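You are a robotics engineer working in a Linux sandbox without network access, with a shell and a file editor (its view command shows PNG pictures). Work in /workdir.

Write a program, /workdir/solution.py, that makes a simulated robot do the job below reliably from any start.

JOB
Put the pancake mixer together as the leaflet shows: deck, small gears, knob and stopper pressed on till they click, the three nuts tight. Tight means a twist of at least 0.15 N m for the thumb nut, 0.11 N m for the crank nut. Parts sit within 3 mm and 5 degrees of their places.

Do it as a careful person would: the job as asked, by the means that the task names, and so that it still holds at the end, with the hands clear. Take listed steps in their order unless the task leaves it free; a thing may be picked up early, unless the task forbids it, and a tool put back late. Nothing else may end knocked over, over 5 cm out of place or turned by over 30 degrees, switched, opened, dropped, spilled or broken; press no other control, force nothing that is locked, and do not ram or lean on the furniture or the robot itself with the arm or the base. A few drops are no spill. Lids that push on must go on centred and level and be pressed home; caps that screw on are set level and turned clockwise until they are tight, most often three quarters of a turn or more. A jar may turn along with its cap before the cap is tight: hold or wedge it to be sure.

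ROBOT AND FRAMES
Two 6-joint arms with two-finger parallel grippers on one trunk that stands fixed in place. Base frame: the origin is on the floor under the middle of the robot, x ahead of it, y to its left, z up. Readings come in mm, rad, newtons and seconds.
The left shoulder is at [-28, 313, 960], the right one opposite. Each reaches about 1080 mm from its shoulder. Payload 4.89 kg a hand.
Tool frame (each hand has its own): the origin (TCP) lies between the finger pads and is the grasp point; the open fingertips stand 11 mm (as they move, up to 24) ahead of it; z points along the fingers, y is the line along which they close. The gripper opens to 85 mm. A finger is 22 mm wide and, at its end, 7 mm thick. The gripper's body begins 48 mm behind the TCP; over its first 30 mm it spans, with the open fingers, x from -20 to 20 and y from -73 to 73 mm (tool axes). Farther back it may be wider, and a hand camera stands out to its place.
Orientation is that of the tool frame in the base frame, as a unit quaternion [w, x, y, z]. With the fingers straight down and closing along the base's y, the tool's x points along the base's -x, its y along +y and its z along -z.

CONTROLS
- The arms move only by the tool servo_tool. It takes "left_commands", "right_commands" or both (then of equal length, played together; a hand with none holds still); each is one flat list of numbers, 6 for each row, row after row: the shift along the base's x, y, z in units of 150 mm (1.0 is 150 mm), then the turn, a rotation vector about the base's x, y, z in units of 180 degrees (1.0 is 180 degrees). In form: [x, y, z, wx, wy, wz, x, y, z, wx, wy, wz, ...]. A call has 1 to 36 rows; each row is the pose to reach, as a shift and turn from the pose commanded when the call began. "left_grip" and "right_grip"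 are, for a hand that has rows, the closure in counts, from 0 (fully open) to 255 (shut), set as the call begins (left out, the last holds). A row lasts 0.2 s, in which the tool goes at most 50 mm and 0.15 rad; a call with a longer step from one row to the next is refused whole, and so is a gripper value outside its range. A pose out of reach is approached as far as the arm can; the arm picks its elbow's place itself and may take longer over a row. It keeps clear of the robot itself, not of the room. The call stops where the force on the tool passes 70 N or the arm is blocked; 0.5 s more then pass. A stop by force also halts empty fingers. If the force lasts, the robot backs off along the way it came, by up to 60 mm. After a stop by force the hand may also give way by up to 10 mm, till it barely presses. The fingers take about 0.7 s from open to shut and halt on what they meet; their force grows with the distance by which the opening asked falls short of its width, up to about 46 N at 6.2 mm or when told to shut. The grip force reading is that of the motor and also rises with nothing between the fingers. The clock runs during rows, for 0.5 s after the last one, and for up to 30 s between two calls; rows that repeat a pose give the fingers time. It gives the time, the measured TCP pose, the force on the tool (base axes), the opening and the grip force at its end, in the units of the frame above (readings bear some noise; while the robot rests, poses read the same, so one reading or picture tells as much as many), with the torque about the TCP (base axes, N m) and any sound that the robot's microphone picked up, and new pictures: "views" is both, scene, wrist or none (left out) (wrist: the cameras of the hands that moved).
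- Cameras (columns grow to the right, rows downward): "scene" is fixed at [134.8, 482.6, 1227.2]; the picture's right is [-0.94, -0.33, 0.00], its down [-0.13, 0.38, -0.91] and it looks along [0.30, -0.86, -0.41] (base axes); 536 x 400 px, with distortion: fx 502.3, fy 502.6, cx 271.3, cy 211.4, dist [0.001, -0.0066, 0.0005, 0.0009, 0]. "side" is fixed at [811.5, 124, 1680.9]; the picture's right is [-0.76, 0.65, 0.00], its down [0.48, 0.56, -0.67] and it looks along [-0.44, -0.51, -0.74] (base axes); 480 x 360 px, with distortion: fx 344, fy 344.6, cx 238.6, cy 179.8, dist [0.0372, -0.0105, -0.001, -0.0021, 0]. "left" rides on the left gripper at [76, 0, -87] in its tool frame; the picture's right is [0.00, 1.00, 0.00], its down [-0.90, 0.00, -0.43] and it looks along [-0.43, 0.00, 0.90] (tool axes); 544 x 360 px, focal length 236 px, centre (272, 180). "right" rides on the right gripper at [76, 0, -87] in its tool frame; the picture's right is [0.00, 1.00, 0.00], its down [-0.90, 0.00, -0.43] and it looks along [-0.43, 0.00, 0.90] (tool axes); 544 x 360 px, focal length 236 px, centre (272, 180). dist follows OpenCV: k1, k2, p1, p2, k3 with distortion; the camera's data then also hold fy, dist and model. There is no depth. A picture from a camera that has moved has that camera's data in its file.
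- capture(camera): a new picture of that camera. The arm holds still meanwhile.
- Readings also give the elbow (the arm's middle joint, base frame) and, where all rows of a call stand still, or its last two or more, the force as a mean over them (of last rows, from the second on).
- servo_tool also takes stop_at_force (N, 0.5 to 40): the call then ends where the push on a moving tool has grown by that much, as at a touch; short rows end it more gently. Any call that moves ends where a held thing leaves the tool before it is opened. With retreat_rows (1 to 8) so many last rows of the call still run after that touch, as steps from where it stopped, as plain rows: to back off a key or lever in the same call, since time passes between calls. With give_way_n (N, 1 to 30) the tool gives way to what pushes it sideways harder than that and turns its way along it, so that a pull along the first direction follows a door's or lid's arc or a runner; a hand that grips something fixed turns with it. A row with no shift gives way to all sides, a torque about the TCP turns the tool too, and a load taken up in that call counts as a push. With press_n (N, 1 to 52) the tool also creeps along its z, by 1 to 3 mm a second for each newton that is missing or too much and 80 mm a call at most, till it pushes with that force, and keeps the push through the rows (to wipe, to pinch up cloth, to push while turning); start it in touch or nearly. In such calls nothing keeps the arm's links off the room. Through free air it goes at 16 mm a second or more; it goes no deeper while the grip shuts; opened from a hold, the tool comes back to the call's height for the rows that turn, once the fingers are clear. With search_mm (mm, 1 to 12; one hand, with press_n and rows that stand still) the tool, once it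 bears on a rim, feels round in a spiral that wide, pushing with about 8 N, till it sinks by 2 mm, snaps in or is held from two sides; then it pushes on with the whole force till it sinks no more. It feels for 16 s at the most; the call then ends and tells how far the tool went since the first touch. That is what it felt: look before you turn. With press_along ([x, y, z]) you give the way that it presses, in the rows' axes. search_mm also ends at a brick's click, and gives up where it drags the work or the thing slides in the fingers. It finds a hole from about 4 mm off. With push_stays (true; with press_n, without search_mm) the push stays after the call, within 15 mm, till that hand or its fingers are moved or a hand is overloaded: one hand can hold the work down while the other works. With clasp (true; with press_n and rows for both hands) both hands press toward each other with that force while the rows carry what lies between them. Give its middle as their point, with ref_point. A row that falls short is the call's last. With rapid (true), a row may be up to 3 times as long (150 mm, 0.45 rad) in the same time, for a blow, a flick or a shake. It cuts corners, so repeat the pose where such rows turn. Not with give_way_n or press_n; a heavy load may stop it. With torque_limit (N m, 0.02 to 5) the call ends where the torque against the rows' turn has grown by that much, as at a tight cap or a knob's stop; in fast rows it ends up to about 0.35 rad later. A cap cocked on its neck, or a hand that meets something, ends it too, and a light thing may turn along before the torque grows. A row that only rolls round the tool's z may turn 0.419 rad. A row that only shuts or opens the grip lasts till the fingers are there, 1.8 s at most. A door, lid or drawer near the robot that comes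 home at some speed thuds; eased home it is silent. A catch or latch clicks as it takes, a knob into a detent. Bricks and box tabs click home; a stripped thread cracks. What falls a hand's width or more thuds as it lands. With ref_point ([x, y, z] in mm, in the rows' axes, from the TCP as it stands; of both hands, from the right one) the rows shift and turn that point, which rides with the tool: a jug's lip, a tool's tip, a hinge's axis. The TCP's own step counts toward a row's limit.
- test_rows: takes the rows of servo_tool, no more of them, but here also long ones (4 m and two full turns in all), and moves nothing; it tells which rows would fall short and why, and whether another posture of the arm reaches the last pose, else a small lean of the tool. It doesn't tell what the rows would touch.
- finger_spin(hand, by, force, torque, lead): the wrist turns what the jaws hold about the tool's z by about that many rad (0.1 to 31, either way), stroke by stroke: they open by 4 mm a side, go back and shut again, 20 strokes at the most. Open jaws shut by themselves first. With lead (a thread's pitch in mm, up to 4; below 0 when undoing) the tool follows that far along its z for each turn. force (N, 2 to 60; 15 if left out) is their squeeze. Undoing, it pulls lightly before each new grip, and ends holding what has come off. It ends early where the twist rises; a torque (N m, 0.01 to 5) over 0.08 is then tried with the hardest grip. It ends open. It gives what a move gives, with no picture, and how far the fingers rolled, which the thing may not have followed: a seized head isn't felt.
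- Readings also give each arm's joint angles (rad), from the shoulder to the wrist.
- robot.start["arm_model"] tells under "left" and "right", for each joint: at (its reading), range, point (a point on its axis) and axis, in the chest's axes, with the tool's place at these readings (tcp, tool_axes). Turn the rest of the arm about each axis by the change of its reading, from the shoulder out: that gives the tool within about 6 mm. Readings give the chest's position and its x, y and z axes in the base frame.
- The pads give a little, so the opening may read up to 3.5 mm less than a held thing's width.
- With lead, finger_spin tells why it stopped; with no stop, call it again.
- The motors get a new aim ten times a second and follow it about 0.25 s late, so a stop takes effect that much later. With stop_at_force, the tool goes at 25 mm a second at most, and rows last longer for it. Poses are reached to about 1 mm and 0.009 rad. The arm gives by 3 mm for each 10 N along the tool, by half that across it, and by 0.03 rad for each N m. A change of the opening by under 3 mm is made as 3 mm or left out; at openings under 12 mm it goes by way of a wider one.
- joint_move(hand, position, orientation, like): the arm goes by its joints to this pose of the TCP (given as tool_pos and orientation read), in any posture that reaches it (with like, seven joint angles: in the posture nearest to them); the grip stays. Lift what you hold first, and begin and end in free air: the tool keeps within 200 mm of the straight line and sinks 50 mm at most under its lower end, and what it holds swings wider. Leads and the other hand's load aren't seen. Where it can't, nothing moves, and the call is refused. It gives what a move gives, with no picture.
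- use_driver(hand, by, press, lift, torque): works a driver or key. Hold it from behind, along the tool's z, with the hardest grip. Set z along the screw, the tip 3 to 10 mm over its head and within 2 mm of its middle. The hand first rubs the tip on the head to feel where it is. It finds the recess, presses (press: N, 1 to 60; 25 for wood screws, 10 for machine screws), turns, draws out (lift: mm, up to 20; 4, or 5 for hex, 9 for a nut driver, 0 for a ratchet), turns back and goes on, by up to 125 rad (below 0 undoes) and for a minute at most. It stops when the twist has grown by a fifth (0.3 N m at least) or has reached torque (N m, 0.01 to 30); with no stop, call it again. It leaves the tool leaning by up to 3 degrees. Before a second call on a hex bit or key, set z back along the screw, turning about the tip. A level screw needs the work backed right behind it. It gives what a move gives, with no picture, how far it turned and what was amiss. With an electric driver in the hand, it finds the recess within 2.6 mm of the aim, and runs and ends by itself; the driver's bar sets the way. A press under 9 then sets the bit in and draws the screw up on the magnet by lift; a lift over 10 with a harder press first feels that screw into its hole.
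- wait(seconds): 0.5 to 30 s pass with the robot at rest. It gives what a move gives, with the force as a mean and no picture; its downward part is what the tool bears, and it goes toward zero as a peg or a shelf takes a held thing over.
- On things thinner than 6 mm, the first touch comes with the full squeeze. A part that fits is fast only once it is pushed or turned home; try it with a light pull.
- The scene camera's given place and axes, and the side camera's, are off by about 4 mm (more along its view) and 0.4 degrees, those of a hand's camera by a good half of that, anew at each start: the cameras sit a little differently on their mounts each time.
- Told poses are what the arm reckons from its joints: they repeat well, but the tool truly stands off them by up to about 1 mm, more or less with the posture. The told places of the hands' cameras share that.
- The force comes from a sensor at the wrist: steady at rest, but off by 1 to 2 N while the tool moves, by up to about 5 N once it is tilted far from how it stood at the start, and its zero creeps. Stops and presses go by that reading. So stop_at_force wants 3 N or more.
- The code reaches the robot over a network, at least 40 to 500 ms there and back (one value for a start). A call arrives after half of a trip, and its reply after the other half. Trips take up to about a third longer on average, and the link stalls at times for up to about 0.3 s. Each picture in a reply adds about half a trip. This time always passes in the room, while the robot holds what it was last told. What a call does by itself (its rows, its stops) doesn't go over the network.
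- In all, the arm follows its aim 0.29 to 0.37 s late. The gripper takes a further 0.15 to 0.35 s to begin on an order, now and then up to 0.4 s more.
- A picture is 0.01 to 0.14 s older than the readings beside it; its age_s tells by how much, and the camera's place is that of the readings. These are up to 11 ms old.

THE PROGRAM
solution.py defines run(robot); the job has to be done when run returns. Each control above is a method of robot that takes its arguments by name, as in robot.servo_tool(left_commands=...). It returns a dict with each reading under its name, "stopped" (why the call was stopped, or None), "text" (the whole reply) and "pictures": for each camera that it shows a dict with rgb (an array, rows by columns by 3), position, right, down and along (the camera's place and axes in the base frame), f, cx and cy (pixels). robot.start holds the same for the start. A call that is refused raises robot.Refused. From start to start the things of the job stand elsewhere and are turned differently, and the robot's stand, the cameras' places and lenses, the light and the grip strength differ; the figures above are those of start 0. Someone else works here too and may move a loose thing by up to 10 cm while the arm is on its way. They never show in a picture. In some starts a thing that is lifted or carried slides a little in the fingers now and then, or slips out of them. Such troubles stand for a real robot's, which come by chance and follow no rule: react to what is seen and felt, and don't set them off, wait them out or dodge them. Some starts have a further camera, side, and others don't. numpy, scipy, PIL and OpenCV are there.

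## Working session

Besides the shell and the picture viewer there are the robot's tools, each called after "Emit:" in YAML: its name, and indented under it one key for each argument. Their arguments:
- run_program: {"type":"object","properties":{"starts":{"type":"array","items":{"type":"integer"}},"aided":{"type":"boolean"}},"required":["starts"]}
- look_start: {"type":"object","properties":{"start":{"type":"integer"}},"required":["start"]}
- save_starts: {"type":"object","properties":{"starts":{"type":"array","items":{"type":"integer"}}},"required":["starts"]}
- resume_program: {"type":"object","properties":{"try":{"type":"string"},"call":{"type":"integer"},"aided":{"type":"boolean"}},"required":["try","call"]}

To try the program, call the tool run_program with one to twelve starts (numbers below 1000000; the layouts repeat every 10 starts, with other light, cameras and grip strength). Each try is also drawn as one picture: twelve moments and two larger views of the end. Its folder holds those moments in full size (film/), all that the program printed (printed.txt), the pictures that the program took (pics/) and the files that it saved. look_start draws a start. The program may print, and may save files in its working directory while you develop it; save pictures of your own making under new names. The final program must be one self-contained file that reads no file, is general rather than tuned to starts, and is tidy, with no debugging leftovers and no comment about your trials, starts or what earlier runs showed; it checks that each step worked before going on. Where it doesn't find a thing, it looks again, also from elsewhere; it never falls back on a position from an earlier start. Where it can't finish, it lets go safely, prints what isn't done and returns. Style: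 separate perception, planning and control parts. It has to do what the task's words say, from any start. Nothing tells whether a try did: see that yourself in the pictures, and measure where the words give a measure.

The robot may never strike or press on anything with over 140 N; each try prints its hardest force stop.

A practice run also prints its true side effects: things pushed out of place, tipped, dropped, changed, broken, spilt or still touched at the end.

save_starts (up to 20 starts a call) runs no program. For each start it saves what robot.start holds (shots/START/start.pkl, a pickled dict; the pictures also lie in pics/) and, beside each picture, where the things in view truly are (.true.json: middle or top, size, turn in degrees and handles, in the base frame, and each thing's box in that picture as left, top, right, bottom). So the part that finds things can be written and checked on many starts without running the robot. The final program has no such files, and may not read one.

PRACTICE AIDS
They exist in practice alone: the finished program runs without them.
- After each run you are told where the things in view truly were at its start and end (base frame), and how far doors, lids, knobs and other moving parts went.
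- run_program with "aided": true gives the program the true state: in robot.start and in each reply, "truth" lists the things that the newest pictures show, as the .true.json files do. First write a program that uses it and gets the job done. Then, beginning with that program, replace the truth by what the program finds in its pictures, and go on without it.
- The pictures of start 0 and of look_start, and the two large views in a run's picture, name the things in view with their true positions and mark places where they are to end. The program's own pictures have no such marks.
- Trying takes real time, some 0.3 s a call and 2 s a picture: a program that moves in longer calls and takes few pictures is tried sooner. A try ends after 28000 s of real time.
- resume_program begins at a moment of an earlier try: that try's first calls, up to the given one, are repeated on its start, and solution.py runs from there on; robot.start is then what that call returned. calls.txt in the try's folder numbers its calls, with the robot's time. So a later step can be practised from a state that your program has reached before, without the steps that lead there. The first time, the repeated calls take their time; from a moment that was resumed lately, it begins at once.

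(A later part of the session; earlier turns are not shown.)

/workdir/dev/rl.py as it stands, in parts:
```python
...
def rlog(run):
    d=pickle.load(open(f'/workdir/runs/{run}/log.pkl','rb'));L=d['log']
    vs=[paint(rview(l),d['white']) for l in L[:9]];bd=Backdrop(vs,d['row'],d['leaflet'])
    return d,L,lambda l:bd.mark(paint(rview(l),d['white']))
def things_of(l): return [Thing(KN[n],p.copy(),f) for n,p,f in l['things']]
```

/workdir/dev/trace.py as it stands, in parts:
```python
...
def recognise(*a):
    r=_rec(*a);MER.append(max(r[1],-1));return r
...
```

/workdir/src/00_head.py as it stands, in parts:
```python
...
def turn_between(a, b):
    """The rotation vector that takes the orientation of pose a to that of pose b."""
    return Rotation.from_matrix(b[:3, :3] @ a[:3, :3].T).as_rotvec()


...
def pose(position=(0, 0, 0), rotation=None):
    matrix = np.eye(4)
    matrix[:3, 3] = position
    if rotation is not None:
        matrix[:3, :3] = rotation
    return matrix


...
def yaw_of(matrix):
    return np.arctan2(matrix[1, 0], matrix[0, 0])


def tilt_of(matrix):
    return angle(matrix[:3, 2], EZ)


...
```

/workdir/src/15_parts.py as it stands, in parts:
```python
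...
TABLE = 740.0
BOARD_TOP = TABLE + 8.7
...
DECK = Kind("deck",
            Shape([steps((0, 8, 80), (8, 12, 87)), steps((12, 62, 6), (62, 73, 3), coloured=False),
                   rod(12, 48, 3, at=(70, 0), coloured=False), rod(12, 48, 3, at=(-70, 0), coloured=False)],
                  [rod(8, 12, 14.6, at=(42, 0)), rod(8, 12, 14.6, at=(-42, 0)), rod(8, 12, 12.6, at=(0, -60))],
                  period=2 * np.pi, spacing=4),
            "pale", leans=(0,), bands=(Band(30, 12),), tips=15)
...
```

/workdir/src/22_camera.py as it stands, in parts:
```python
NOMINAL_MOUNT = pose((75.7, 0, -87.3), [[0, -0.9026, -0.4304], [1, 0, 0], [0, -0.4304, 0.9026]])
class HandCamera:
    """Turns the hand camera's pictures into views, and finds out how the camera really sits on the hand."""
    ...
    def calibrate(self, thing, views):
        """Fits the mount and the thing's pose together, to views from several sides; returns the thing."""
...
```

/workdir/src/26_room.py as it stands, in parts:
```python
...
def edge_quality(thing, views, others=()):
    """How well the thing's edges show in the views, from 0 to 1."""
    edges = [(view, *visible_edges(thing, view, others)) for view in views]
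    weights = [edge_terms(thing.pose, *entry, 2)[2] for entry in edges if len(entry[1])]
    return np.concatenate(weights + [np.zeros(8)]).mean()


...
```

```bash
cd /workdir; cat src/42_scene.py src/44_grasp.py; cat dev/rl.py; cat dev/trace.py
```

```text
class Scene:
    """All that is known to stand on or near the table."""
    ARM_RADIUS = 58.0
    CLUTTER_BEHIND, CLUTTER_HEIGHT = 85.0, 190.0

    def __init__(self):
        self.things, self.leaflet, self.wall, self.row = [], None, None, None
        self.idle_arm, self.unexplored = np.zeros((0, 3)), 100.0

    def of(self, kind, fitted=None):
        return [thing for thing in self.things if thing.kind is kind and fitted in (None, thing.fitted)]

    def but(self, *things):
        return [thing for thing in self.things if thing not in things]

    def leaflet_distance(self, points):
        if self.leaflet is None:
            return np.full(points.shape[:-1], np.inf)
        x, y, z = np.moveaxis(apply(inverse(self.leaflet), points), -1, 0)
        front = z * np.sin(LEAFLET_LEAN) - y * np.cos(LEAFLET_LEAN)
        return np.max([front, np.abs(x) - LEAFLET_HALF, z - LEAFLET_HEIGHT], 0) - 4

    def wall_distance(self, points):
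        if self.wall is None:
            return np.full(points.shape[:-1], np.inf)
        return (self.wall[:3, 3] - points) @ self.wall[:3, 0] - 12

    def room_distance(self, points):
        """The distance from the table with its unexplored layer, the leaflet, the wall and the idle arm."""
        found = np.min([points[..., 2] - TABLE - self.unexplored, self.leaflet_distance(points), self.wall_distance(points)], 0)
        if len(self.idle_arm) and points[..., 1].max() > self.idle_arm[:, 1].min() - 200:
            found = np.minimum(found, np.linalg.norm(points[..., None, :] - self.idle_arm, axis=-1).min(-1) - 100)
        return found

    def clutter_distance(self, points):
        """The distance from the strip beside the leaflet, where things stand that are not part of the job."""
        if self.leaflet is None:
            return np.full(points.shape[:-1], np.inf)
        depth = (points - self.leaflet[:3, 3]) @ self.row[:3, 1]
        return np.maximum(self.CLUTTER_BEHIND - depth, points[..., 2] - TABLE - self.CLUTTER_HEIGHT)

    def gaps(self, points, skip=(), enough=30.0):
        """How far the points are from each thing that comes nearer than enough."""
        for thing in self.but(*skip):
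            local = apply(inverse(thing.pose), points)
            near = np.all(np.abs(local - thing.shape.middle) < thing.shape.half_size + enough, axis=1)
            if near.any():
                yield thing, thing.shape.distance(local[near]).min()

    def clearance(self, points, skip=(), enough=30.0):
        """The least distance of the points from everything but the things to skip."""
        return min([self.room_distance(points).min(), enough] + [gap for _, gap in self.gaps(points, skip, enough)])

    def may_hold_parts(self, points):
        """Which places lie near the boards, in front of the leaflet and off the wall."""
        x, y, _ = np.moveaxis(apply(inverse(self.leaflet), points), -1, 0)
        near = np.min([board.distance(points) for board in self.of(BOARD)], axis=0) < 260
        clear = (self.clutter_distance(points) > 5) & (self.wall_distance(points) > 25)
        return near & clear & ((np.abs(x) > LEAFLET_HALF) | (y < 10))

    def assembly(self):
        return [thing for thing in self.things if thing.fitted]

    def move_assembly(self, base, placed):
        """Moves all that is fitted together, so that its base comes to the pose."""
        pivot = base.pose[:3, 3]
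        twist = np.r_[placed[:3, 3] - pivot, turn_between(base.pose, placed)]
        for thing in self.assembly():
            thing.pose = twisted(thing.pose, pivot, twist)


class Planner:
    """Chooses poses and routes for the right hand that are within reach and clear of the scene."""

    def __init__(self, kinematics, scene):
        self.kinematics, self.scene = kinematics, scene

    def body_room(self, tool, opening, skip=()):
        """The room that the arm and the hand's body have, beyond a margin."""
        reachable, links = self.kinematics.solve(tool)
        if not reachable:
            return -np.inf
        scene, hand = self.scene, apply(tool, gripper_points(round(opening))[1])
        arm = min(scene.clearance(links, skip, 110), scene.clutter_distance(links).min()) - scene.ARM_RADIUS
        return min(arm - 8, scene.clearance(hand, skip, 40) - 4, scene.clutter_distance(hand).min())

    def room(self, tool, openings, load=None):
        """The room that arm, fingers and load have, at any of the openings and even if the load slides."""
        points = [gripper_points(round(opening))[0] for opening in openings]
        if load:
            points += [apply(shifted(load.held, slide * EZ), load.kind.shape.skin) for slide in (0, load.slack)]
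        return min(self.body_room(tool, max(openings)), self.scene.clearance(apply(tool, np.vstack(points))))

    def raised(self, tool, height):
        """The pose lifted to a height, and drawn in towards the robot if need be to stay within reach."""
        inward = unit(np.r_[(self.kinematics.base - tool[:3, 3])[:2], 0])
        for pull in (0, 20, -20, 45, -45, 80, 120, 180):
            above = shifted(tool, max(height - tool[2, 3], 0) * EZ + pull * inward)
            if self.kinematics.solve(above)[0]:
                break
        return above

    def route(self, start, goal, openings, load=None):
        """The legs of the lowest clear way from start to goal, each a list of poses one servo row apart."""
        def room_along(begin, leg):
            between = [shifted(b, (a[:3, 3] - b[:3, 3]) / 2) for a, b in zip([begin] + leg, leg)]
            return min(self.room(tool, openings, load) for tool in leg + between)

        at_start, at_goal = (min(self.room(tool, openings, load), 12) - 3 for tool in (start, goal))
        straight = self.kinematics.path(start, goal)
        if room_along(start, straight) > 18:
            return [straight]
        for height in np.arange(max(start[2, 3], goal[2, 3]), TABLE + 460, 25):
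            stops = [start, self.raised(start, height), self.raised(goal, height), goal]
            legs = [self.kinematics.path(a, b) for a, b in zip(stops, stops[1:])]
            if all(room_along(stops[i], legs[i]) >= need for i, need in ((1, 18), (2, at_goal), (0, at_start))):
                return [leg for a, leg in zip(stops, legs) if not np.allclose(a, leg[-1], atol=1e-3)]
        raise Trouble("there is no clear way for the arm")

    def viewpoints(self, mount, now, target, distance, count, spread=12.0, leans=(0.0, 0.35, 0.7), skip=()):
        """Tool poses from which the camera sees the target from different sides, in a handy order."""
        kinematics = self.kinematics
        outward = np.arctan2(*(target - kinematics.base)[1::-1])
        probes = target + spread * np.vstack([EZ * 0, EX, -EX, EY, -EY])
        screens = [thing for thing in self.scene.but(*skip) if thing.kind is not BOARD and thing.distance(target) < 200]
        options = []
        for lean, side, roll, more in itertools.product(leans, (0, 1.6, -1.6), np.arange(-2.7, 2.8, 0.45), (0, 45, 100)):
            if lean or not side:
                direction, position = np.sin(lean) * heading(outward + side) - np.cos(lean) * EZ, target
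                for _ in range(3):
                    tool = kinematics.tool(position, direction, roll)
                    position = target - tool[:3, :3] @ apply(mount, (0, -0.06 * distance, distance + more))
                options.append((0.004 * more + 0.25 * lean + 0.02 * abs(roll), kinematics.tool(position, direction, roll)))
        costs, tools = (np.array(column) for column in zip(*options))
        eyes = (tools @ mount)[:, :3, 3]
        rays = unit(eyes - target)
        costs += np.where(kinematics.solve(tools)[0], 2 * np.maximum(angle(rays, EZ) - 0.75, 0), np.inf)
        chosen, apart, checked = [], np.full(len(tools), 0.8), set()
        while len(chosen) < count and np.isfinite(costs).any():
            best = np.argmin(costs - apart)
            if best in checked:
                chosen.append(tools[best])
                costs[best], apart = np.inf, np.minimum(apart, angle(rays, rays[best]))
            elif self.room(tools[best], [OPEN]) < 20:
                costs[best] = np.inf
            else:
                costs[best] += np.any([thing.hides(probes, eyes[best]) for thing in screens] or [[0]], 0).mean()
                checked.add(best)
        chosen.sort(key=kinematics.roll)
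        if chosen and abs(kinematics.roll(now) - kinematics.roll(chosen[0])) > abs(kinematics.roll(now) - kinematics.roll(chosen[-1])):
            chosen.reverse()
        return chosen


# ======================================================================================
# Planning: grasps
# ======================================================================================

APPROACH, LIFT = 45.0, 42.0


@dataclass
class Load:
    """A part between the pads. `held` is its pose in the tool frame, `tracing` how it looked when it was taken."""
    kind: Kind
    band: Band
    held: np.ndarray
    cost: float = 0.0
    tracing: Tracing = None

    def at(self, tool):
        return Thing(self.kind, tool @ self.held)

    @property
    def pinched(self):
        return np.array([*self.band.at, self.band.height])

    @property
    def slack(self):
        """How far it can slide along the fingers before it leaves them."""
        return min(fingertip(self.band.width) - apply(self.held, self.kind.shape.skin)[:, 2].min(), 38)

    def centre_on(self, held):
        """Takes over a pose in the tool frame, squared up as the closing pads square it up."""
        axis = held[:3, 2]
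        rotation = swing(axis, axis * (1, 0, 1)) @ held[:3, :3]
        if self.band.across is not None:
            line = rotation @ heading(self.band.across)
            rotation = swing(line, EY * np.sign(line[1])) @ rotation
        self.held = pose(apply(held, self.pinched) * (1, 0, 1) - rotation @ self.pinched, rotation)


def grasp(kind, band, bearing, pitch, offset, depth):
    """The pads close along the bearing and reach past the band by depth; the tool is pitched off the part's axis."""
    closing = heading(bearing)
    direction = turn(closing * pitch) @ -EZ
    sideways = np.cross(closing, direction)
    origin = np.array([*band.at, band.height]) - offset * sideways - (fingertip(band.width) - depth) * direction
    cost = 0.5 * abs(np.sin(pitch / 2)) + 0.03 * abs(offset) + 0.12 * max(0, 7 - depth) + 0.25 * kind.bands.index(band)
    return Load(kind, band, inverse(pose(origin, np.column_stack([sideways, closing, direction]))), cost)


def bearings_of(band):
    return rad(np.arange(0, 360, 15)) if band.across is None else (band.across, band.across + np.pi)


@functools.lru_cache(maxsize=None)
def fitting_grasps(kind):
    """The grasps along the part's axis, with which it is fitted."""
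    band = kind.bands[0]
    return [grasp(kind, band, bearing, 0.0, 0.0, band.height - kind.tips) for bearing in bearings_of(band)]


def pin_grasps():
    """The grasps from above on the crank's pin."""
    return [grasp(CRANK, CRANK.bands[2], bearing, 0.0, 0.0, 5.0) for bearing in (np.pi / 2, -np.pi / 2)]


@functools.lru_cache(maxsize=None)
def all_grasps(kind):
    """The grasps, pitched ones too, in which the hand touches the part with its pads alone."""
    def leaves_room(load):
        points = np.vstack(gripper_points(round(load.band.width + 7)))
        return kind.shape.distance(apply(inverse(load.held), points)).min() > 0.8

    found = []
    for band, pitch, offset, depth in itertools.product(kind.bands, rad(np.arange(-165, 181, 15)), (0, -4, 4, -7, 7),
                                                        (3, 4.5, 7, 10, 14)):
        if leaves_room(grasp(kind, band, bearings_of(band)[0], pitch, offset, depth)):
            loads = [grasp(kind, band, bearing, pitch, offset, depth) for bearing in bearings_of(band)]
            found += [load for load in loads if kind.shape.period < 1 or leaves_room(load)]
    return found


@dataclass
class Transfer:
    """How a part is to be held, how far the fingers open for it, and the pose that it is brought to."""
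    load: Load
    opening: float
    goal: np.ndarray


class GraspPlanner:
    """Finds a way to hold a part that suits both where it lies and where it is to go."""
    STEEPEST = rad(62)

    def __init__(self, planner):
        self.planner, self.scene, self.kinematics = planner, planner.scene, planner.kinematics

    def crowding(self, tool, width, opening, skip):
        """A cost for closing or opening the fingers here and for drawing them back; infinite if they would touch."""
        back = tool @ pose((0, 0, -APPROACH))
        if min(self.planner.body_room(place, opening, skip) for place in (tool, back)) < 0:
            return np.inf
        points = np.vstack([apply(tool, gripper_points(round(width))[0])]
                           + [apply(tool @ pose((0, 0, -z)), gripper_points(round(opening))[0]) for z in (0, 20, APPROACH)])
        shares = [gap / (2.5 if thing.kind is BOARD else 8) for thing, gap in self.scene.gaps(points, skip, 8)]
        shares += [(points[:, 2].min() - TABLE) / 2.5, self.scene.leaflet_distance(points).min() / 12]
        shares = np.minimum(shares, 1)
        return np.inf if shares.min() < 0.1 else 2 * np.sum((1 - shares) ** 2)

    def posture_costs(self, tools, tips):
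        """A cost for each pose; infinite if it is out of reach or the corners of the fingertips are in the table."""
        steepness = angle(tools[..., :3, 2], -EZ)
        corners = tips @ np.swapaxes(tools[..., :3, :3], -1, -2) + tools[..., None, :3, 3]
        above = np.min([corners[..., 2] - TABLE] + [board.distance(corners) for board in self.scene.of(BOARD)], axis=(0, -1))
        reachable = self.kinematics.solve(tools)[0] & self.kinematics.solve(level(LIFT * EZ) @ tools)[0]
        fine = reachable & (steepness < self.STEEPEST) & (above > 0.3)
        return np.where(fine, 0.4 * steepness ** 2 + 0.02 * self.kinematics.roll(tools) ** 2, np.inf)

    def transfer(self, thing, loads, goals, start=None):
        """The best of the grasps with the best of the goals, or None. Without goals the part stays where it is."""
        start = thing.pose if start is None else start
        tipped = thing.shape.period < 1 and tilt_of(start) > rad(1)
        squared = level((0, 0, 0), np.arctan2(start[2, 1], start[2, 0]) if tipped else 0.0)
        grips = squared @ np.array([inverse(load.held) for load in loads])
        tips = np.array([tip_corners(load.band.width) for load in loads])
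        costs = self.posture_costs(start @ grips, tips) + [load.cost for load in loads]
        usable = np.flatnonzero(np.isfinite(costs))
        if not len(usable):
            return None
        at_goals = np.column_stack([self.posture_costs(goal @ grips[usable], tips[usable]) for goal in goals] or [0 * usable])
        known = {}

        def crowding(tool, width, opening):
            key = (tuple(np.round(tool[:3].ravel(), 2)), width, opening)
            if key not in known:
                known[key] = self.crowding(tool, width, opening, [thing])
            return known[key]

        best, least = None, np.inf
        for row in np.argsort(costs[usable] + at_goals.min(1)):
            index, width = usable[row], loads[usable[row]].band.width
            if costs[index] + at_goals[row].min() >= least or best and len(known) > 1500:
                break
            for opening, extra in ((min(width + 14, OPEN), 0.0), (width + 8, 0.5)):
                if costs[index] + at_goals[row].min() + extra >= least:
                    break
                cost = costs[index] + extra + crowding(start @ grips[index], width, opening)
                for column in np.argsort(at_goals[row]):
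                    total = cost + at_goals[row, column]
                    if total < least and goals:
                        total += crowding(goals[column] @ grips[index], width, width + 8)
                    if total < least:
                        load = replace(loads[index], held=inverse(grips[index]))
                        best, least = Transfer(load, opening, goals[column] if goals else start), total
        return best

    def pushing_pose(self, thing):
        """Where the shut fingertips bear on the top of a part; the deck is pushed on its post."""
        place = apply(thing.pose, (0, 0, thing.shape.height + fingertip(0)))
        tools = [self.kinematics.tool(place, -EZ, roll) for roll in np.arange(-2.4, 2.5, 0.3)]
        return min(tools, key=lambda tool: self.crowding(tool, 0, 0, [thing]) + self.posture_costs(tool, tip_corners(0)))

    def resting_places(self, thing, rotations):
        """Poses in these orientations, just above the freest spot that the boards have within easy reach."""
        shape, spots = thing.shape, []
        others = [other for other in self.scene.but(thing) if other.kind is not BOARD]
        size = np.linalg.norm(((shape.skin - shape.middle) @ rotations[0].T)[:, :2], axis=1).max()
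        span = np.linspace(-1, 1, 13)
        for board in self.scene.of(BOARD):
            points = apply(board.pose, grid(*(span * (half - min(size + 15, 70)) for half in (135, 125)), [9]))
            free = np.min([other.distance(points + up * EZ) for other in others for up in (5, 90)], axis=0)
            reach = np.linalg.norm((points - self.kinematics.base)[:, :2], axis=1)
            merit = (np.minimum(free - size, 70) - 0.05 * np.linalg.norm(points - thing.place, axis=1)
                     - 0.3 * np.maximum(np.abs(reach - 600) - 150, 0))
            spots.append((merit.max(), *points[merit.argmax(), :2]))
        goals = [pose((*(max(spots)[1:] - (rotation @ shape.middle)[:2]), BOARD_TOP + 3 - (shape.skin @ rotation[2]).min()),
                      rotation) for rotation in rotations]
        return [goal for goal in goals if min(other.distance(apply(goal, shape.skin)).min() for other in others) > 3]

    def standing_places(self, thing):
        return self.resting_places(thing, [turn(EZ * yaw) for yaw in rad(np.arange(0, 360, 15))])

    def lying_places(self, thing):
        """Poses in which the part lies with its top towards the robot, from where the hand can come at it."""
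        axis = thing.pose[:3, 2]
        flat = axis if abs(axis[2]) < 0.3 else unit(axis * (1, 1, 0) + 0.01 * EX)
        lying = swing(axis, flat) @ thing.pose[:3, :3]
        homeward = yaw_of(self.scene.row) - np.pi / 2 - np.arctan2(flat[1], flat[0])
        return self.resting_places(thing, [turn(EZ * (homeward + yaw)) @ lying for yaw in rad(np.arange(-45, 46, 15))])
exec(open('/workdir/dev/base.py').read())
KN={k.name:k for k in NAMES.values()};TN={v.name:k for k,v in NAMES.items()};KN.update({'board':BOARD,'cup':CUP})
def rview(l):
    cam=HandCamera();cam.mount=l['mount'];return cam.view(dict(rgb=cv2.imdecode(l['png'],1),f=l['f'],cx=l['cx'],cy=l['cy']),l['tool'],l['opening'])
def rlog(run):
    d=pickle.load(open(f'/workdir/runs/{run}/log.pkl','rb'));L=d['log']
    vs=[paint(rview(l),d['white']) for l in L[:9]];bd=Backdrop(vs,d['row'],d['leaflet'])
    return d,L,lambda l:bd.mark(paint(rview(l),d['white']))
def things_of(l): return [Thing(KN[n],p.copy(),f) for n,p,f in l['things']]


import pickle,time,sys,traceback
np.set_printoptions(precision=1,suppress=True,linewidth=220)
TN={'bowl':'mixer bowl','deck':'gear deck','stopper':'filler stopper','beater':'wire beater','large gear':'large gear wheel','cover':'gear cover','knob':'crank knob'}
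LOG=[];JOB=[];NC=[0];TAG=['']
def say(*a): print('[%4.0f #%d]'%(JOB[0].arm.reading['time_s'],NC[0]),*a,flush=True)
def cmp(t):
    c=apply(t.pose,t.shape.middle);tr=[u for u in JOB[0].arm.reading.get('truth') or LAST[0] if u['name']==TN.get(t.kind.name,t.kind.name)]
    s='%s %s tilt %.1f yaw %.1f'%(t.kind.name,c,np.degrees(tilt_of(t.pose)),np.degrees(yaw_of(t.pose)))
    if tr: u=min(tr,key=lambda u:np.linalg.norm(c-u['centre']));s+=' | true %+.1f %+.1f %+.1f tilt %d yaw %d'%(*(u['centre']-c),u['tilt'],u['yaw'])
    return s
LAST=[[]]
def wrap_(cls,name,after=None,before=None):
    f=getattr(cls,name)
    def g(self,*a,**k):
        old=TAG[0]
        if cls is not Arm: TAG[0]=name if name not in('look','travel') else old
        if before: before(self,*a,**k)
        try: r=f(self,*a,**k)
        finally: TAG[0]=old
        if after: after(self,r,*a,**k)
        return r
    setattr(cls,name,g)
def a_servo(self,r,rows,grip=None,**o):
    NC[0]+=1;R=self.reading;LAST[0]=R.get('truth') or LAST[0]
    hs=[l for l in R['text'].splitlines() if 'heard' in l]
    if r or hs or 'press_n' in o or 'torque_limit' in o or grip==0:
        say('   ',TAG[0],{k:v for k,v in o.items() if k!='right_grip'},self.tool[:3,3],'roll %.2f'%self.kinematics.roll(self.tool),'F',self.force,'tq %.3f'%self.twist,'op',self.opening,(r or '')[:38],' '.join(hs)[:60])
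wrap_(Arm,'servo',a_servo)
def a_look(self,v):
    p=self.reading['pictures']['right'];j=JOB[0]
    LOG.append(dict(name=TAG[0],n=NC[0],png=cv2.imencode('.png',p['rgb'])[1],f=p['f'],cx=p['cx'],cy=p['cy'],tool=self.tool,opening=self.opening,mount=self.camera.mount,truth=self.reading.get('truth'),
      things=[(t.kind.name,t.pose.copy(),t.fitted) for t in j.scene.things],load=j.hand.load and (j.hand.load.kind.name,j.hand.load.held)))
wrap_(Arm,'look',a_look)
wrap_(Lookout,'take_stock',lambda s,r:say('stock',[(t.kind.name,round(np.degrees(tilt_of(t.pose)))) for t in s.scene.things[3:] if t.kind is not CUP],'mount',s.arm.camera.mount[:3,3]-NOMINAL_MOUNT[:3,3]))
wrap_(Lookout,'inspect',lambda s,r,t:say('inspect',r,cmp(t),'merits',np.array(MER[-4:])*100),lambda s,t:MER.clear())
MER=[];_rec=recognise
def recognise(*a):
    r=_rec(*a);MER.append(max(r[1],-1));return r
wrap_(Lookout,'is_still_there',lambda s,r,t:r or say('NOT THERE',cmp(t)))
wrap_(Lookout,'find_on_seat',lambda s,r,t,v:say('on seat',r,cmp(t),'q %.2f'%edge_quality(t,v,[o for o in s.scene.assembly() if o is not t and o.kind is not BOWL]),'in deck',apply(inverse(s.base().pose),t.pose[:3,3]),'%.1f'%np.degrees(yaw_of(inverse(s.base().pose)@t.pose))))
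B=[None]
def b_fa(s,*a,**k): B[0]=s.base().pose.copy()
wrap_(Lookout,'follow_assembly',lambda s,r,v,sc=(),**k:(not r or np.abs((s.base().pose-B[0])[:2]*(40,40,0,1)).max()>.5 or len(v)==3) and say('  assembly',r,len(v),'moved',np.round((s.base().pose-B[0])[:2,3],1).tolist(),'%.1f'%np.degrees(turn_between(B[0],s.base().pose)[2]),'q %.2f'%edge_quality(s.mixer(),v[-1:],sc),cmp(s.base()).split('|')[-1]),b_fa)
wrap_(Hand,'take',None,lambda s,t,tr:say('take',t.kind.name,'band',t.kind.bands.index(tr.load.band),'pitch %.0f'%np.degrees(angle(tr.load.held[:3,2],-EZ)),'off %.0f depth %.1f'%(apply(tr.load.held,tr.load.pinched)[0],fingertip(tr.load.band.width)-apply(tr.load.held,tr.load.pinched)[2]),'open',tr.opening,'goal',tr.goal[:3,3],'tilt %.0f'%np.degrees(tilt_of(tr.goal))))
P=[None]
wrap_(Hand,'follow_slide',lambda s,r,v:r>0 and say('  SLID %.1f'%r,cmp(s.thing)))
def b_li(s,placed,*a): P[0]=placed
wrap_(Hand,'lower_into',lambda s,r,placed,*a:say('  lowered',(s.thing.pose-placed)[:3,3]),b_li)
def a_feel(s,r,*a,**k):
    if TAG[0]=='lower_into' and r: say('      at',(JOB[0].hand.thing.pose-P[0])[:3,3])
wrap_(Arm,'feel',a_feel)
for n in('screw','push','put_down','press','regrip','carry','sink','stroke','tighten'): wrap_(Hand,n)
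wrap_(Hand,'swing',None,lambda s,h,tr,p,by:say('swing',h.kind.name,'%.1f'%np.degrees(by)))
wrap_(Lookout,'find_crank',lambda s,r,v:say('crank',cmp(s.scene.of(CRANK,True)[0]),'in deck %.1f'%np.degrees(yaw_of(inverse(s.base().pose)@s.scene.of(CRANK,True)[0].pose))))
for n in('view_assembly','locate','calibrate'): wrap_(Lookout,n)
wrap_(Job,'bring');wrap_(Job,'check',lambda s,r,st:say('CHECK',st.kind.name,r))
import io,glob,os
KINDS=[BOARD,CUP,BOWL,*LARGEST_FIRST]
class Pk(pickle.Pickler):
    def persistent_id(s,o):
        if isinstance(o,Kind): return ('k',KINDS.index(o))
        if isinstance(o,Step): return ('s',STEPS.index(o))
        if isinstance(o,Thing): return ('t',id(o),KINDS.index(o.kind),o.pose.tolist(),o.fitted)
class Un(pickle.Unpickler):
    seen={}
    def persistent_load(s,p):
        if p[0]=='k': return KINDS[p[1]]
        if p[0]=='s': return STEPS[p[1]]
        return s.seen.setdefault(p[1],Thing(KINDS[p[2]],np.array(p[3]),p[4]))
STATES={}
def b_adv(j,step):
    f=io.BytesIO();Pk(f).dump(dict(scene=vars(j.scene),mount=j.arm.camera.mount,begun=j.begun,secured=list(j.secured),done=j.done,last=j.hand.last_held,nc=NC[0]))
    STATES[round(j.arm.reading['time_s'],1)]=f.getvalue();say('ADVANCE',step.kind.name,'(resume call %d)'%(NC[0]+1))
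wrap_(Job,'advance',None,b_adv)
RESUME=None
def run(robot):
    old=None
    if RESUME:
        old=pickle.load(open('/workdir/runs/%s/state.pkl'%RESUME,'rb'));robot.start.setdefault('arm_model',old['start']['arm_model'])
    j=Job(robot);JOB.append(j)
    try:
        if old:
            t=min(old['states'],key=lambda t:abs(t-robot.start['time_s']));s=Un(io.BytesIO(old['states'][t])).load();print('resumed',t,robot.start['time_s'])
            vars(j.scene).update(s['scene']);j.arm.camera.mount=s['mount'];j.begun,j.secured,j.done,j.hand.last_held,NC[0]=s['begun'],set(s['secured']),s['done'],s['last'],s['nc']
            j.lookout.white=old['white'];j.lookout.backdrop=Backdrop.__new__(Backdrop);vars(j.lookout.backdrop).update(Un2(old['backdrop']))
            j.arm.park_left=lambda:j.scene.idle_arm;j.lookout.take_stock=lambda:None;do=j.do;j.do=lambda st:st in j.done or do(st)
        j.run()
    except Exception: traceback.print_exc(file=sys.stdout)
    finally:
        start=old['start'] if old else {a:b for a,b in robot.start.items() if a!='pictures'}
        pickle.dump(dict(log=LOG,row=j.scene.row,leaflet=j.scene.leaflet,white=j.lookout.white,start=start),open('log.pkl','wb'))
        pickle.dump(dict(states=STATES,start=start,white=j.lookout.white,backdrop=Pk2(vars(j.lookout.backdrop))),open('state.pkl','wb'))
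def Pk2(d): return {k:('sheet',vars(v)) if isinstance(v,Sheet) else ('v',v) for k,v in d.items()}
def Un2(d):
    o={}
    for k,(t,v) in d.items():
        if t=='sheet': s=Sheet.__new__(Sheet);vars(s).update(v);v=s
        o[k]=v
    return o
```

```bash
cd /workdir; ls runs | tail -12; cat runs/019_start45/printed.txt | cut -c1-200; cat > tmp/t45.py <<'E'
exec(open('/workdir/dev/rl.py').read())
d,L,mk=rlog('019_start45')
print([(l['name'],l['n']) for l in L])
ims=[cv2.resize(cv2.imdecode(l['png'],1),(272*3//2,180*3//2)) for l in L[:24]]
while len(ims)%4: ims.append(0*ims[0])
cv2.imwrite('/workdir/tmp/a.png',np.vstack([np.hstack(ims[i:i+4]) for i in range(0,len(ims),4)]))
for u in L[3]['truth'] or []: print(u['name'],u['centre'],u.get('tilt'),u.get('yaw'))
print(d['row'][:3,3],np.degrees(yaw_of(d['row'])),d['leaflet'][:3,3],np.degrees(yaw_of(d['leaflet'])))
for t in things_of(L[-1]): print(t.kind.name,t.pose[:3,3])
E
python3 tmp/t45.py
```

```text
018_start38
018_start47
019_start40
019_start41
019_start42
019_start43
019_start44
019_start45
019_start46
019_start48
019_start49
019_start57
Giving up: the deck was not found. Not done: deck, stopper, beater, beater, small gear, small gear, large gear, cover, thumb nut, thumb nut, crank arm, crank nut, knob
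[('take_stock', 3), ('take_stock', 5), ('take_stock', 7), ('take_stock', 9), ('take_stock', 11), ('take_stock', 13), ('take_stock', 15), ('take_stock', 17), ('take_stock', 19), ('calibrate', 22), ('calibrate', 24), ('calibrate', 26), ('calibrate', 28), ('calibrate', 30), ('calibrate', 32), ('calibrate', 34), ('calibrate', 36), ('calibrate', 38), ('calibrate', 40), ('calibrate', 42), ('calibrate', 44), ('calibrate', 46), ('calibrate', 48), ('calibrate', 50), ('calibrate', 52), ('calibrate', 54), ('calibrate', 56), ('calibrate', 58), ('calibrate', 60), ('calibrate', 62), ('calibrate', 64), ('calibrate', 66), ('calibrate', 68), ('calibrate', 70), ('calibrate', 72), ('calibrate', 74), ('calibrate', 76), ('calibrate', 78), ('calibrate', 80), ('calibrate', 82), ('calibrate', 84), ('calibrate', 86), ('calibrate', 88), ('calibrate', 90), ('calibrate', 92), ('calibrate', 94), ('calibrate', 96), ('calibrate', 98), ('calibrate', 100), ('calibrate', 102), ('calibrate', 104), ('calibrate', 106), ('calibrate', 108)]
mixer bowl [609.0, -483.0, 792.0] 0 163.0
wire beater [819.0, -700.0, 756.0] 87 120.0
wire beater [662.0, -757.0, 802.0] 0 154.0
large gear wheel [516.0, -309.0, 769.0] 21 162.0
gear cover [566.0, -756.0, 767.0] 0 -83.0
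crank arm [620.0, -883.0, 763.0] 0 160.0
gear deck [774.0, -100.0, 783.0] 5 174.0
small gear [552.0, -94.0, 755.0] 0 -88.0
small gear [521.0, -171.0, 751.0] 38 -37.0
thumb nut [622.0, -677.0, 757.0] 0 82.0
thumb nut [759.0, -883.0, 757.0] 0 56.0
crank nut [529.0, -913.0, 753.0] 30 27.0
crank knob [717.0, -806.0, 764.0] 0 -6.0
filler stopper [521.0, -230.0, 756.0] 47 50.0
[ 604.96 -481.57  740.03] -85.32614870156333 [ 823.61 -431.58  740.03] -101.32614870156333
board [ 644.38 -782.59  739.99]
board [ 649.71 -190.48  740.02]
bowl [ 604.96 -481.57  740.03]
```

View /workdir/tmp/a.png

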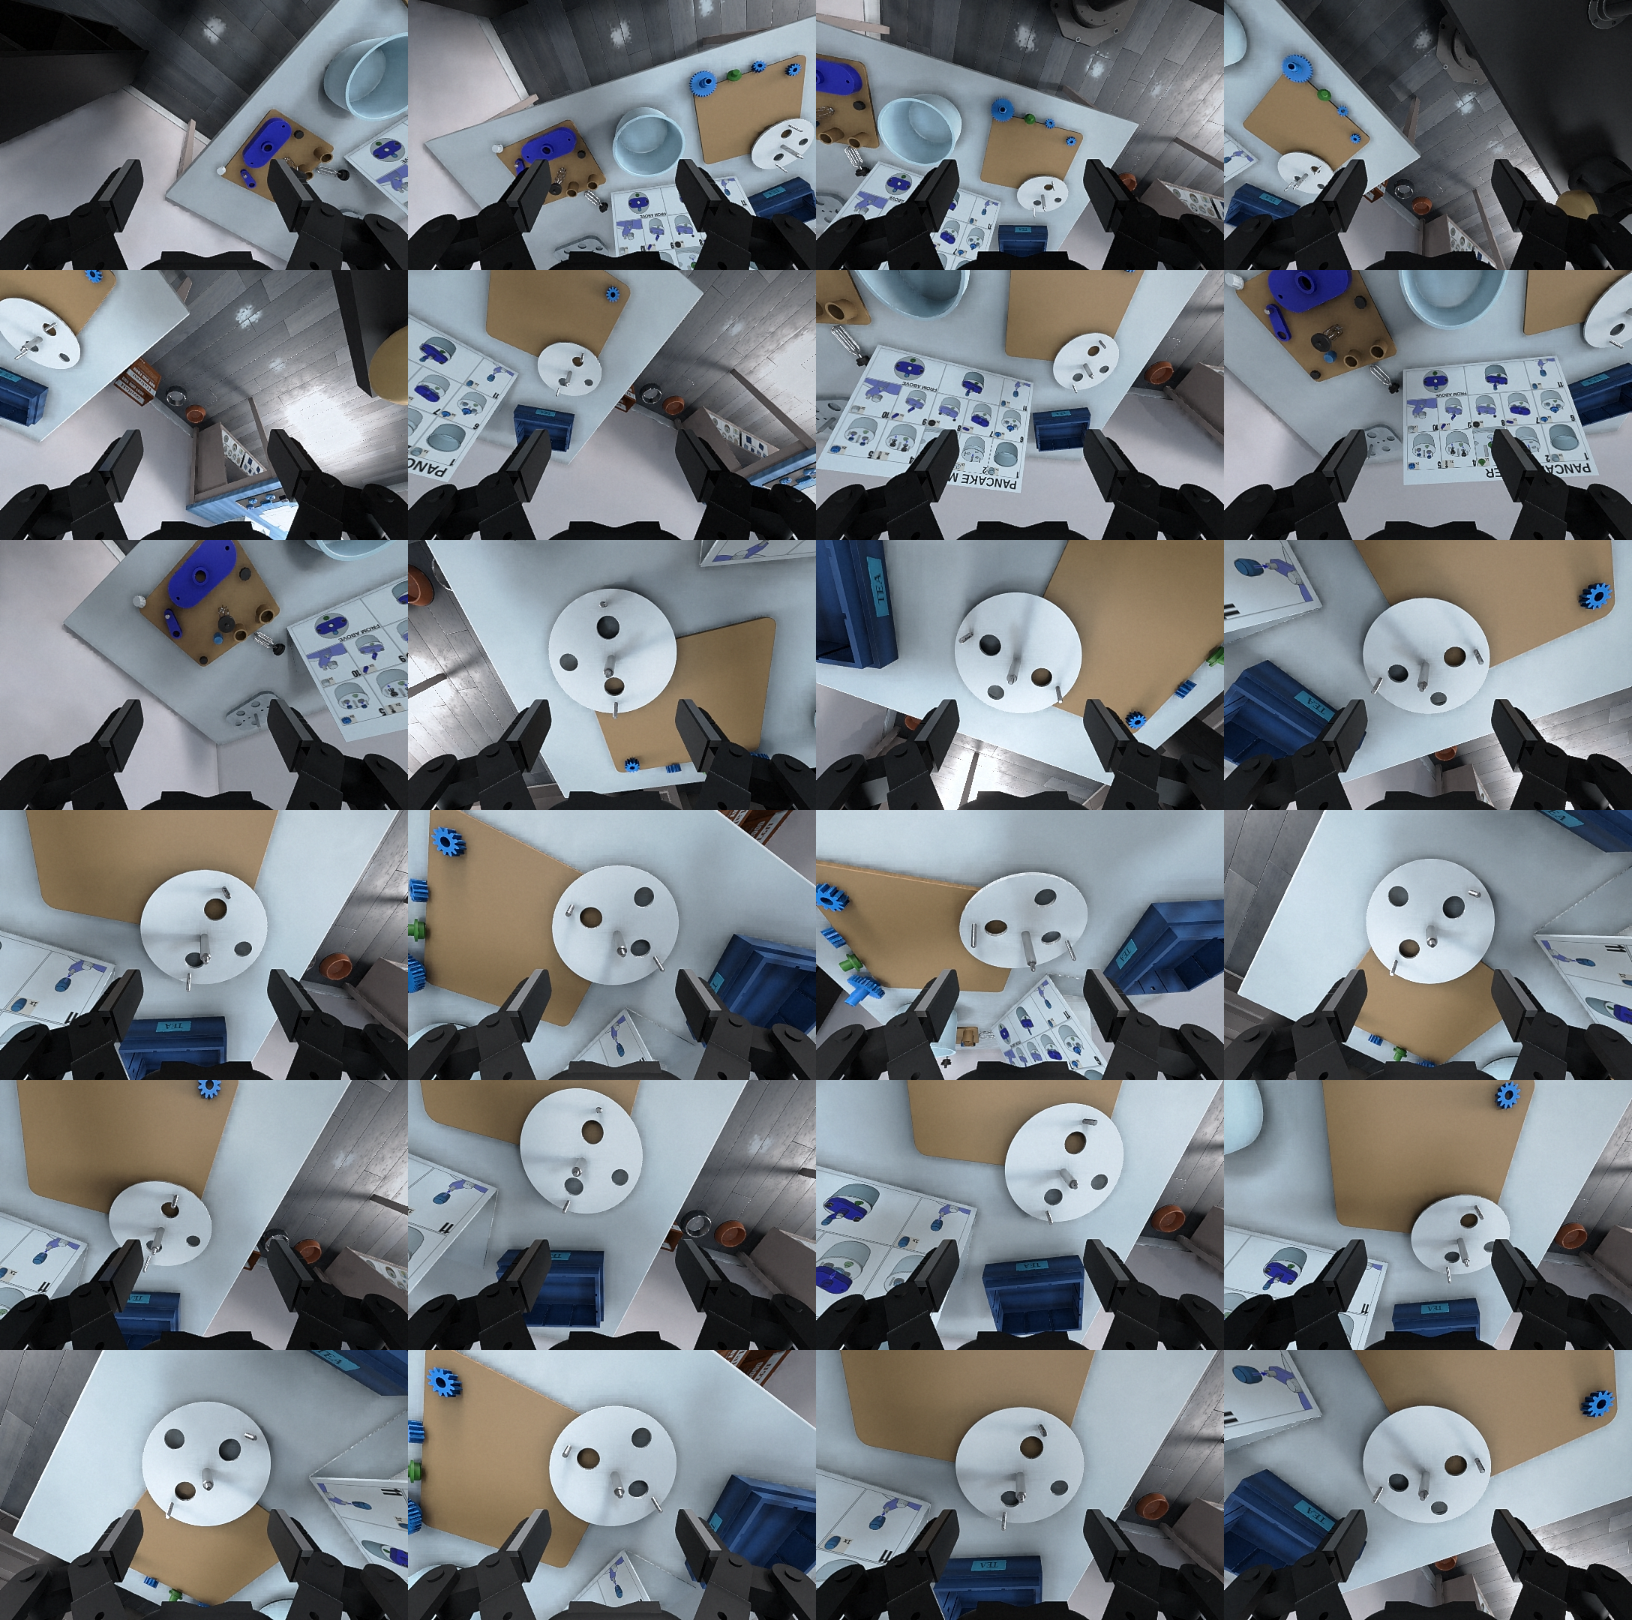

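```bash
cd /workdir; cat src/22_camera.py src/20_fit.py; cat > tmp/t45.py <<'E'
exec(open('/workdir/dev/rl.py').read())
d,L,mk=rlog('019_start45')
known=things_of(L[-1])
for a in (9,20,31,42):
    views=[mk(l) for l in L[a:a+7]]
    deck,merit=recognise(DECK,np.array([774,-100,755.]),views,known,[TABLE,BOARD_TOP])
    print(a,deck.place,merit,np.degrees(tilt_of(deck.pose)),np.degrees(yaw_of(deck.pose)),[round(edge_quality(deck,[v]),2) for v in views])
    cam=HandCamera();deck=cam.calibrate(deck,views)
    print('  ',deck.place,np.degrees(tilt_of(deck.pose)),[round(edge_quality(deck,[v]),2) for v in views],cam.mount[:3,3]-NOMINAL_MOUNT[:3,3],np.degrees(turn_between(NOMINAL_MOUNT,cam.mount)))
E
python3 tmp/t45.py
```

```text
NOMINAL_MOUNT = pose((75.7, 0, -87.3), [[0, -0.9026, -0.4304], [1, 0, 0], [0, -0.4304, 0.9026]])


class HandCamera:
    """Turns the hand camera's pictures into views, and finds out how the camera really sits on the hand."""

    def __init__(self):
        self.mount = NOMINAL_MOUNT

    def view(self, picture, tool, opening):
        lens = Lens(self.mount, picture["f"], (picture["cx"] - 0.5, picture["cy"] - 0.5))
        covered = np.zeros(picture["rgb"].shape[:2], np.uint8)
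        fingers, hand = gripper_boxes(opening)
        for box in fingers + hand[:3]:
            cv2.fillConvexPoly(covered, cv2.convexHull(np.int32(np.round(lens.project(box_corners(box))))), 1)
        return View(picture["rgb"], tool, self.mount, lens.focal, lens.centre, cv2.dilate(covered, np.ones((7, 7))) == 0)

    def calibrate(self, thing, views):
        """Fits the mount and the thing's pose together, to views from several sides; returns the thing."""
        placed = thing.pose
        prior = np.diag([0.01] * 6 + [1.0] * 3 + [1e5] * 3)
        for reach in (7, 5, 3, 2, 2):
            edges = [(view, *visible_edges(Thing(thing.kind, placed), view)) for view in views]
            for _ in range(3):
                error = inverse(NOMINAL_MOUNT) @ self.mount
                system, pull = prior.copy(), -prior @ np.r_[np.zeros(6), error[:3, 3], turn_between(np.eye(4), error)]
                for view, points, tangents in (entry for entry in edges if len(entry[1]) > 5):
                    world, offsets, weights, gain = edge_terms(placed, view, points, tangents, reach)
                    axes = view.camera[:3, :3]
                    rows = np.c_[gain, np.cross(world - placed[:3, 3], gain),
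                                 -gain @ axes, -np.cross(world - view.eye, gain) @ axes]
                    system += rows.T @ (rows * weights[:, None])
                    pull += rows.T @ (weights * offsets)
                step = np.linalg.solve(system, pull)
                placed = twisted(placed, placed[:3, 3], step[:6])
                self.mount = self.mount @ pose(step[6:9], turn(step[9:]))
                for view in views:
                    view.camera = view.tool @ self.mount
        return Thing(thing.kind, placed)

# ======================================================================================
# Perception: pictures and the fitting of shapes to them
# ======================================================================================


def sample(image, pixels):
    """Bilinear samples of an image at an array of (column, row) places."""
    if not pixels.size:
        return np.zeros(pixels.shape[:-1] + image.shape[2:], np.float32)
    flat = pixels.reshape(len(pixels), -1, 2).astype(np.float32)
    values = cv2.remap(image, flat[..., 0], flat[..., 1], cv2.INTER_LINEAR, borderMode=cv2.BORDER_REPLICATE)
    return values.reshape(pixels.shape[:-1] + image.shape[2:])


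class Lens:
    """A pinhole camera at a pose whose axes are the picture's right, its down and the way it looks."""

    def __init__(self, camera, focal, centre):
        self.camera, self.focal, self.centre = camera, focal, np.array(centre, float)

    @property
    def eye(self):
        return self.camera[:3, 3]

    def depth(self, points):
        return (points - self.eye) @ self.camera[:3, 2]

    def project(self, points):
        local = (points - self.eye) @ self.camera[:3, :3]
        return self.centre + self.focal * local[..., :2] / np.maximum(local[..., 2:], 1.0)

    def rays(self, pixels):
        flat = (np.asarray(pixels, float) - self.centre) / self.focal
        return unit(np.concatenate([flat, np.ones_like(flat[..., :1])], -1)) @ self.camera[:3, :3].T

    def at_height(self, pixels, height):
        rays = self.rays(pixels)
        return self.eye + rays * ((height - self.eye[2]) / np.minimum(rays[..., 2:], -1e-3))


class View(Lens):
    """A picture of the hand camera. `free` marks the pixels that the gripper does not cover."""

    def __init__(self, rgb, tool, mount, focal, centre, free):
        super().__init__(tool @ mount, focal, centre)
        self.tool, self.layers = tool, {}
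        self.image = cv2.GaussianBlur(rgb.astype(np.float32), (0, 0), 0.6)
        self.free = free.astype(np.float32)
        self.free[:3] = self.free[-3:] = self.free[:, :3] = self.free[:, -3:] = 0
        self.floor = 0.25 * np.percentile(self.image, 80)

    def shows(self, points):
        return sample(self.free, self.project(points)) > 0.99

    def trace(self, points, tangents):
        """Where edge points fall in the picture, and the directions across the edge there."""
        pixels = self.project(points)
        along = unit(self.project(points + 0.1 * tangents) - pixels)
        return pixels, np.c_[-along[:, 1], along[:, 0]]

    def find_edges(self, pixels, normals, reach):
        """For each place: how far along its normal the nearest clear edge lies, and that edge's contrast."""
        across = np.arange(-reach - 1.0, reach + 1.01, 0.5)
        sideways = np.array([-0.7, 0.0, 0.7])[:, None, None] * np.c_[normals[:, 1], -normals[:, 0]][:, None, None]
        lines = pixels[:, None, None] + across[:, None] * normals[:, None, None] + sideways
        profile = sample(self.image, lines).mean(1)
        slope = np.linalg.norm(profile[:, 2:] - profile[:, :-2], axis=-1)
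        contrast = slope / (profile[:, 1:-1].mean(-1) + self.floor)
        peaks = (slope[:, 1:-1] >= slope[:, :-2]) & (slope[:, 1:-1] > slope[:, 2:])
        merit = peaks * np.sqrt(contrast[:, 1:-1]) * np.exp(-0.5 * (across[2:-2] / (0.8 * reach)) ** 2)
        best, rows = merit.argmax(1) + 1, np.arange(len(pixels))
        before, peak, after = (slope[rows, best + k] for k in (-1, 0, 1))
        offset = across[1:-1][best] + 0.25 * (before - after) / np.minimum(before - 2 * peak + after, -1e-6)
        found = merit.max(1) > 0
        return np.where(found, offset, 0.0), np.where(found, contrast[rows, best], 0.0)


def visible_edges(thing, view, others=()):
    """The thing's edge points and tangents that show in the view, in the thing's frame."""
    points, tangents = thing.shape.edges(apply(inverse(thing.pose), view.eye))
    world = apply(thing.pose, points)
    seen = view.shows(world) & (view.depth(world) > 20)
    for other in others:
        seen[seen] = ~other.hides(world[seen], view.eye)
    return points[seen], tangents[seen]


def edge_terms(placed, view, points, tangents, reach):
    """Edge points in the world, their offsets in pixels, their weights, and how a shift moves them."""
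    world = apply(placed, points)
    pixels, normals = view.trace(world, tangents @ placed[:3, :3].T)
    offsets, contrast = view.find_edges(pixels, normals, reach)
    weights = np.clip((contrast - 0.015) / 0.1, 0, 1) / (1 + (offsets / (0.3 * reach)) ** 2)
    flat = (pixels - view.centre) / view.focal
    gain = np.c_[normals, -np.sum(normals * flat, 1)] @ view.camera[:3, :3].T
    return world, offsets, weights, gain * (view.focal / view.depth(world))[:, None]


def twisted(placed, pivot, twist):
    """The pose after a shift twist[:3] and a turn twist[3:] about the pivot."""
    rotation = turn(twist[3:])
    return pose(pivot + twist[:3] + rotation @ (placed[:3, 3] - pivot), rotation @ placed[:3, :3])


def stiffness(axes, shifts, turns):
    """A prior's information matrix, from its spreads along and about the given axes."""
    matrix = np.zeros((6, 6))
    matrix[:3, :3] = axes @ np.diag(np.power(shifts, -2.0)) @ axes.T
    matrix[3:, 3:] = axes @ np.diag(np.power(turns, -2.0)) @ axes.T
    return matrix


LOOSE = stiffness(np.eye(3), (20, 20, 20), (1, 1, 1))
SLIDING = stiffness(np.eye(3), (10, 10, 0.002), (2e-5, 2e-5, 0.2))


def refine(thing, views, others=(), reaches=(5, 3, 2), prior=LOOSE, pivot=None):
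    """The thing, moved till its edges lie on those of the views. The prior holds it to where it was."""
    anchor = placed = thing.pose
    pivot = thing.shape.core if pivot is None else pivot
    for reach in reaches:
        edges = [(view, *visible_edges(Thing(thing.kind, placed), view, others)) for view in views]
        edges = [entry for entry in edges if len(entry[1]) > 5]
        for _ in range(3 if edges else 0):
            middle = apply(placed, pivot)
            world, offsets, weights, gain = (np.concatenate(column) for column in
                                             zip(*(edge_terms(placed, *entry, reach) for entry in edges)))
            rows = np.c_[gain, np.cross(world - middle, gain)]
            drift = np.r_[middle - apply(anchor, pivot), turn_between(anchor, placed)]
            system = rows.T @ (rows * weights[:, None]) + prior + 0.05 * LOOSE
            if not thing.shape.period:
                system[3:, 3:] += 1e6 * np.outer(placed[:3, 2], placed[:3, 2])
            placed = twisted(placed, middle, np.linalg.solve(system, rows.T @ (weights * offsets) - prior @ drift))
    return Thing(thing.kind, placed)


class Compound:
    """Things that move as one, as a shape in the frame of the first. Those of the `telling` kinds give its edges."""

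    def __init__(self, things, telling):
        self.core, self.period = things[0].shape.core, things[0].shape.period
        self.parts, self.telling = [Thing(thing.kind, inverse(things[0].pose) @ thing.pose) for thing in things], telling

    def edges(self, eye):
        lines = []
        for part in (part for part in self.parts if part.kind in self.telling):
            points, tangents = part.shape.edges(apply(inverse(part.pose), eye))
            points, seen = apply(part.pose, points), np.ones(len(points), bool)
            for other in (other for other in self.parts if other is not part):
                seen[seen] = ~other.hides(points[seen], eye)
            lines.append((points[seen], tangents[seen] @ part.pose[:3, :3].T))
        return [np.vstack(column) for column in zip(*lines)]


class Tracing:
    """The edges of a thing just where one view shows them, as a shape by which it is found again in a like view."""

    def __init__(self, thing, view):
        self.core, self.period = thing.shape.core, thing.shape.period
        points, tangents = visible_edges(thing, view)
        world, offsets, weights, gain = edge_terms(thing.pose, view, points, tangents, 3)
        shown = apply(inverse(thing.pose), world + gain * (offsets / np.sum(gain ** 2, axis=1))[:, None])
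        self.lines = shown[weights > 0.3], tangents[weights > 0.3]

    def edges(self, _):
        return self.lines
9 [ 773.73 -101.58  746.  ] 0.49538374135511776 0.0001793493749242166 173.87448547591933 [np.float64(0.28), np.float64(0.25), np.float64(0.24), np.float64(0.22), np.float64(0.2), np.float64(0.26), np.float64(0.22)]
   [ 772.16 -100.86  752.08] 4.932254841560752 [np.float64(0.74), np.float64(0.78), np.float64(0.73), np.float64(0.75), np.float64(0.7), np.float64(0.71), np.float64(0.76)] [-2.83 -0.46  1.01] [ 0.1  -0.13  0.09]
20 [ 772.93 -103.8   754.68] 0.5632681608219682 0.0004827363339172136 173.4123102373623 [np.float64(0.19), np.float64(0.12), np.float64(0.18), np.float64(0.25), np.float64(0.34), np.float64(0.35), np.float64(0.28)]
   [ 772.27 -100.96  752.49] 4.898150349354978 [np.float64(0.76), np.float64(0.7), np.float64(0.74), np.float64(0.77), np.float64(0.76), np.float64(0.78), np.float64(0.76)] [-2.59 -0.44  0.76] [ 0.13 -0.19  0.04]
31 [ 773.73 -101.46  745.99] 0.4946428136378056 0.0002136158042210457 173.83795573250472 [np.float64(0.29), np.float64(0.24), np.float64(0.24), np.float64(0.25), np.float64(0.22), np.float64(0.21), np.float64(0.21)]
   [ 772.27 -100.89  752.3 ] 4.872810417092014 [np.float64(0.71), np.float64(0.79), np.float64(0.75), np.float64(0.76), np.float64(0.76), np.float64(0.76), np.float64(0.75)] [-2.61 -0.62  0.93] [ 0.08 -0.2   0.02]
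42 [ 773.01 -102.84  750.46] 0.550446926443423 4.4591948771761665 173.14397978524343 [np.float64(0.24), np.float64(0.17), np.float64(0.19), np.float64(0.22), np.float64(0.43), np.float64(0.44), np.float64(0.36)]
   [ 772.26 -100.82  752.09] 4.9053766049293275 [np.float64(0.78), np.float64(0.77), np.float64(0.77), np.float64(0.77), np.float64(0.77), np.float64(0.78), np.float64(0.74)] [-2.61 -0.52  1.07] [ 0.08 -0.19  0.04]
```

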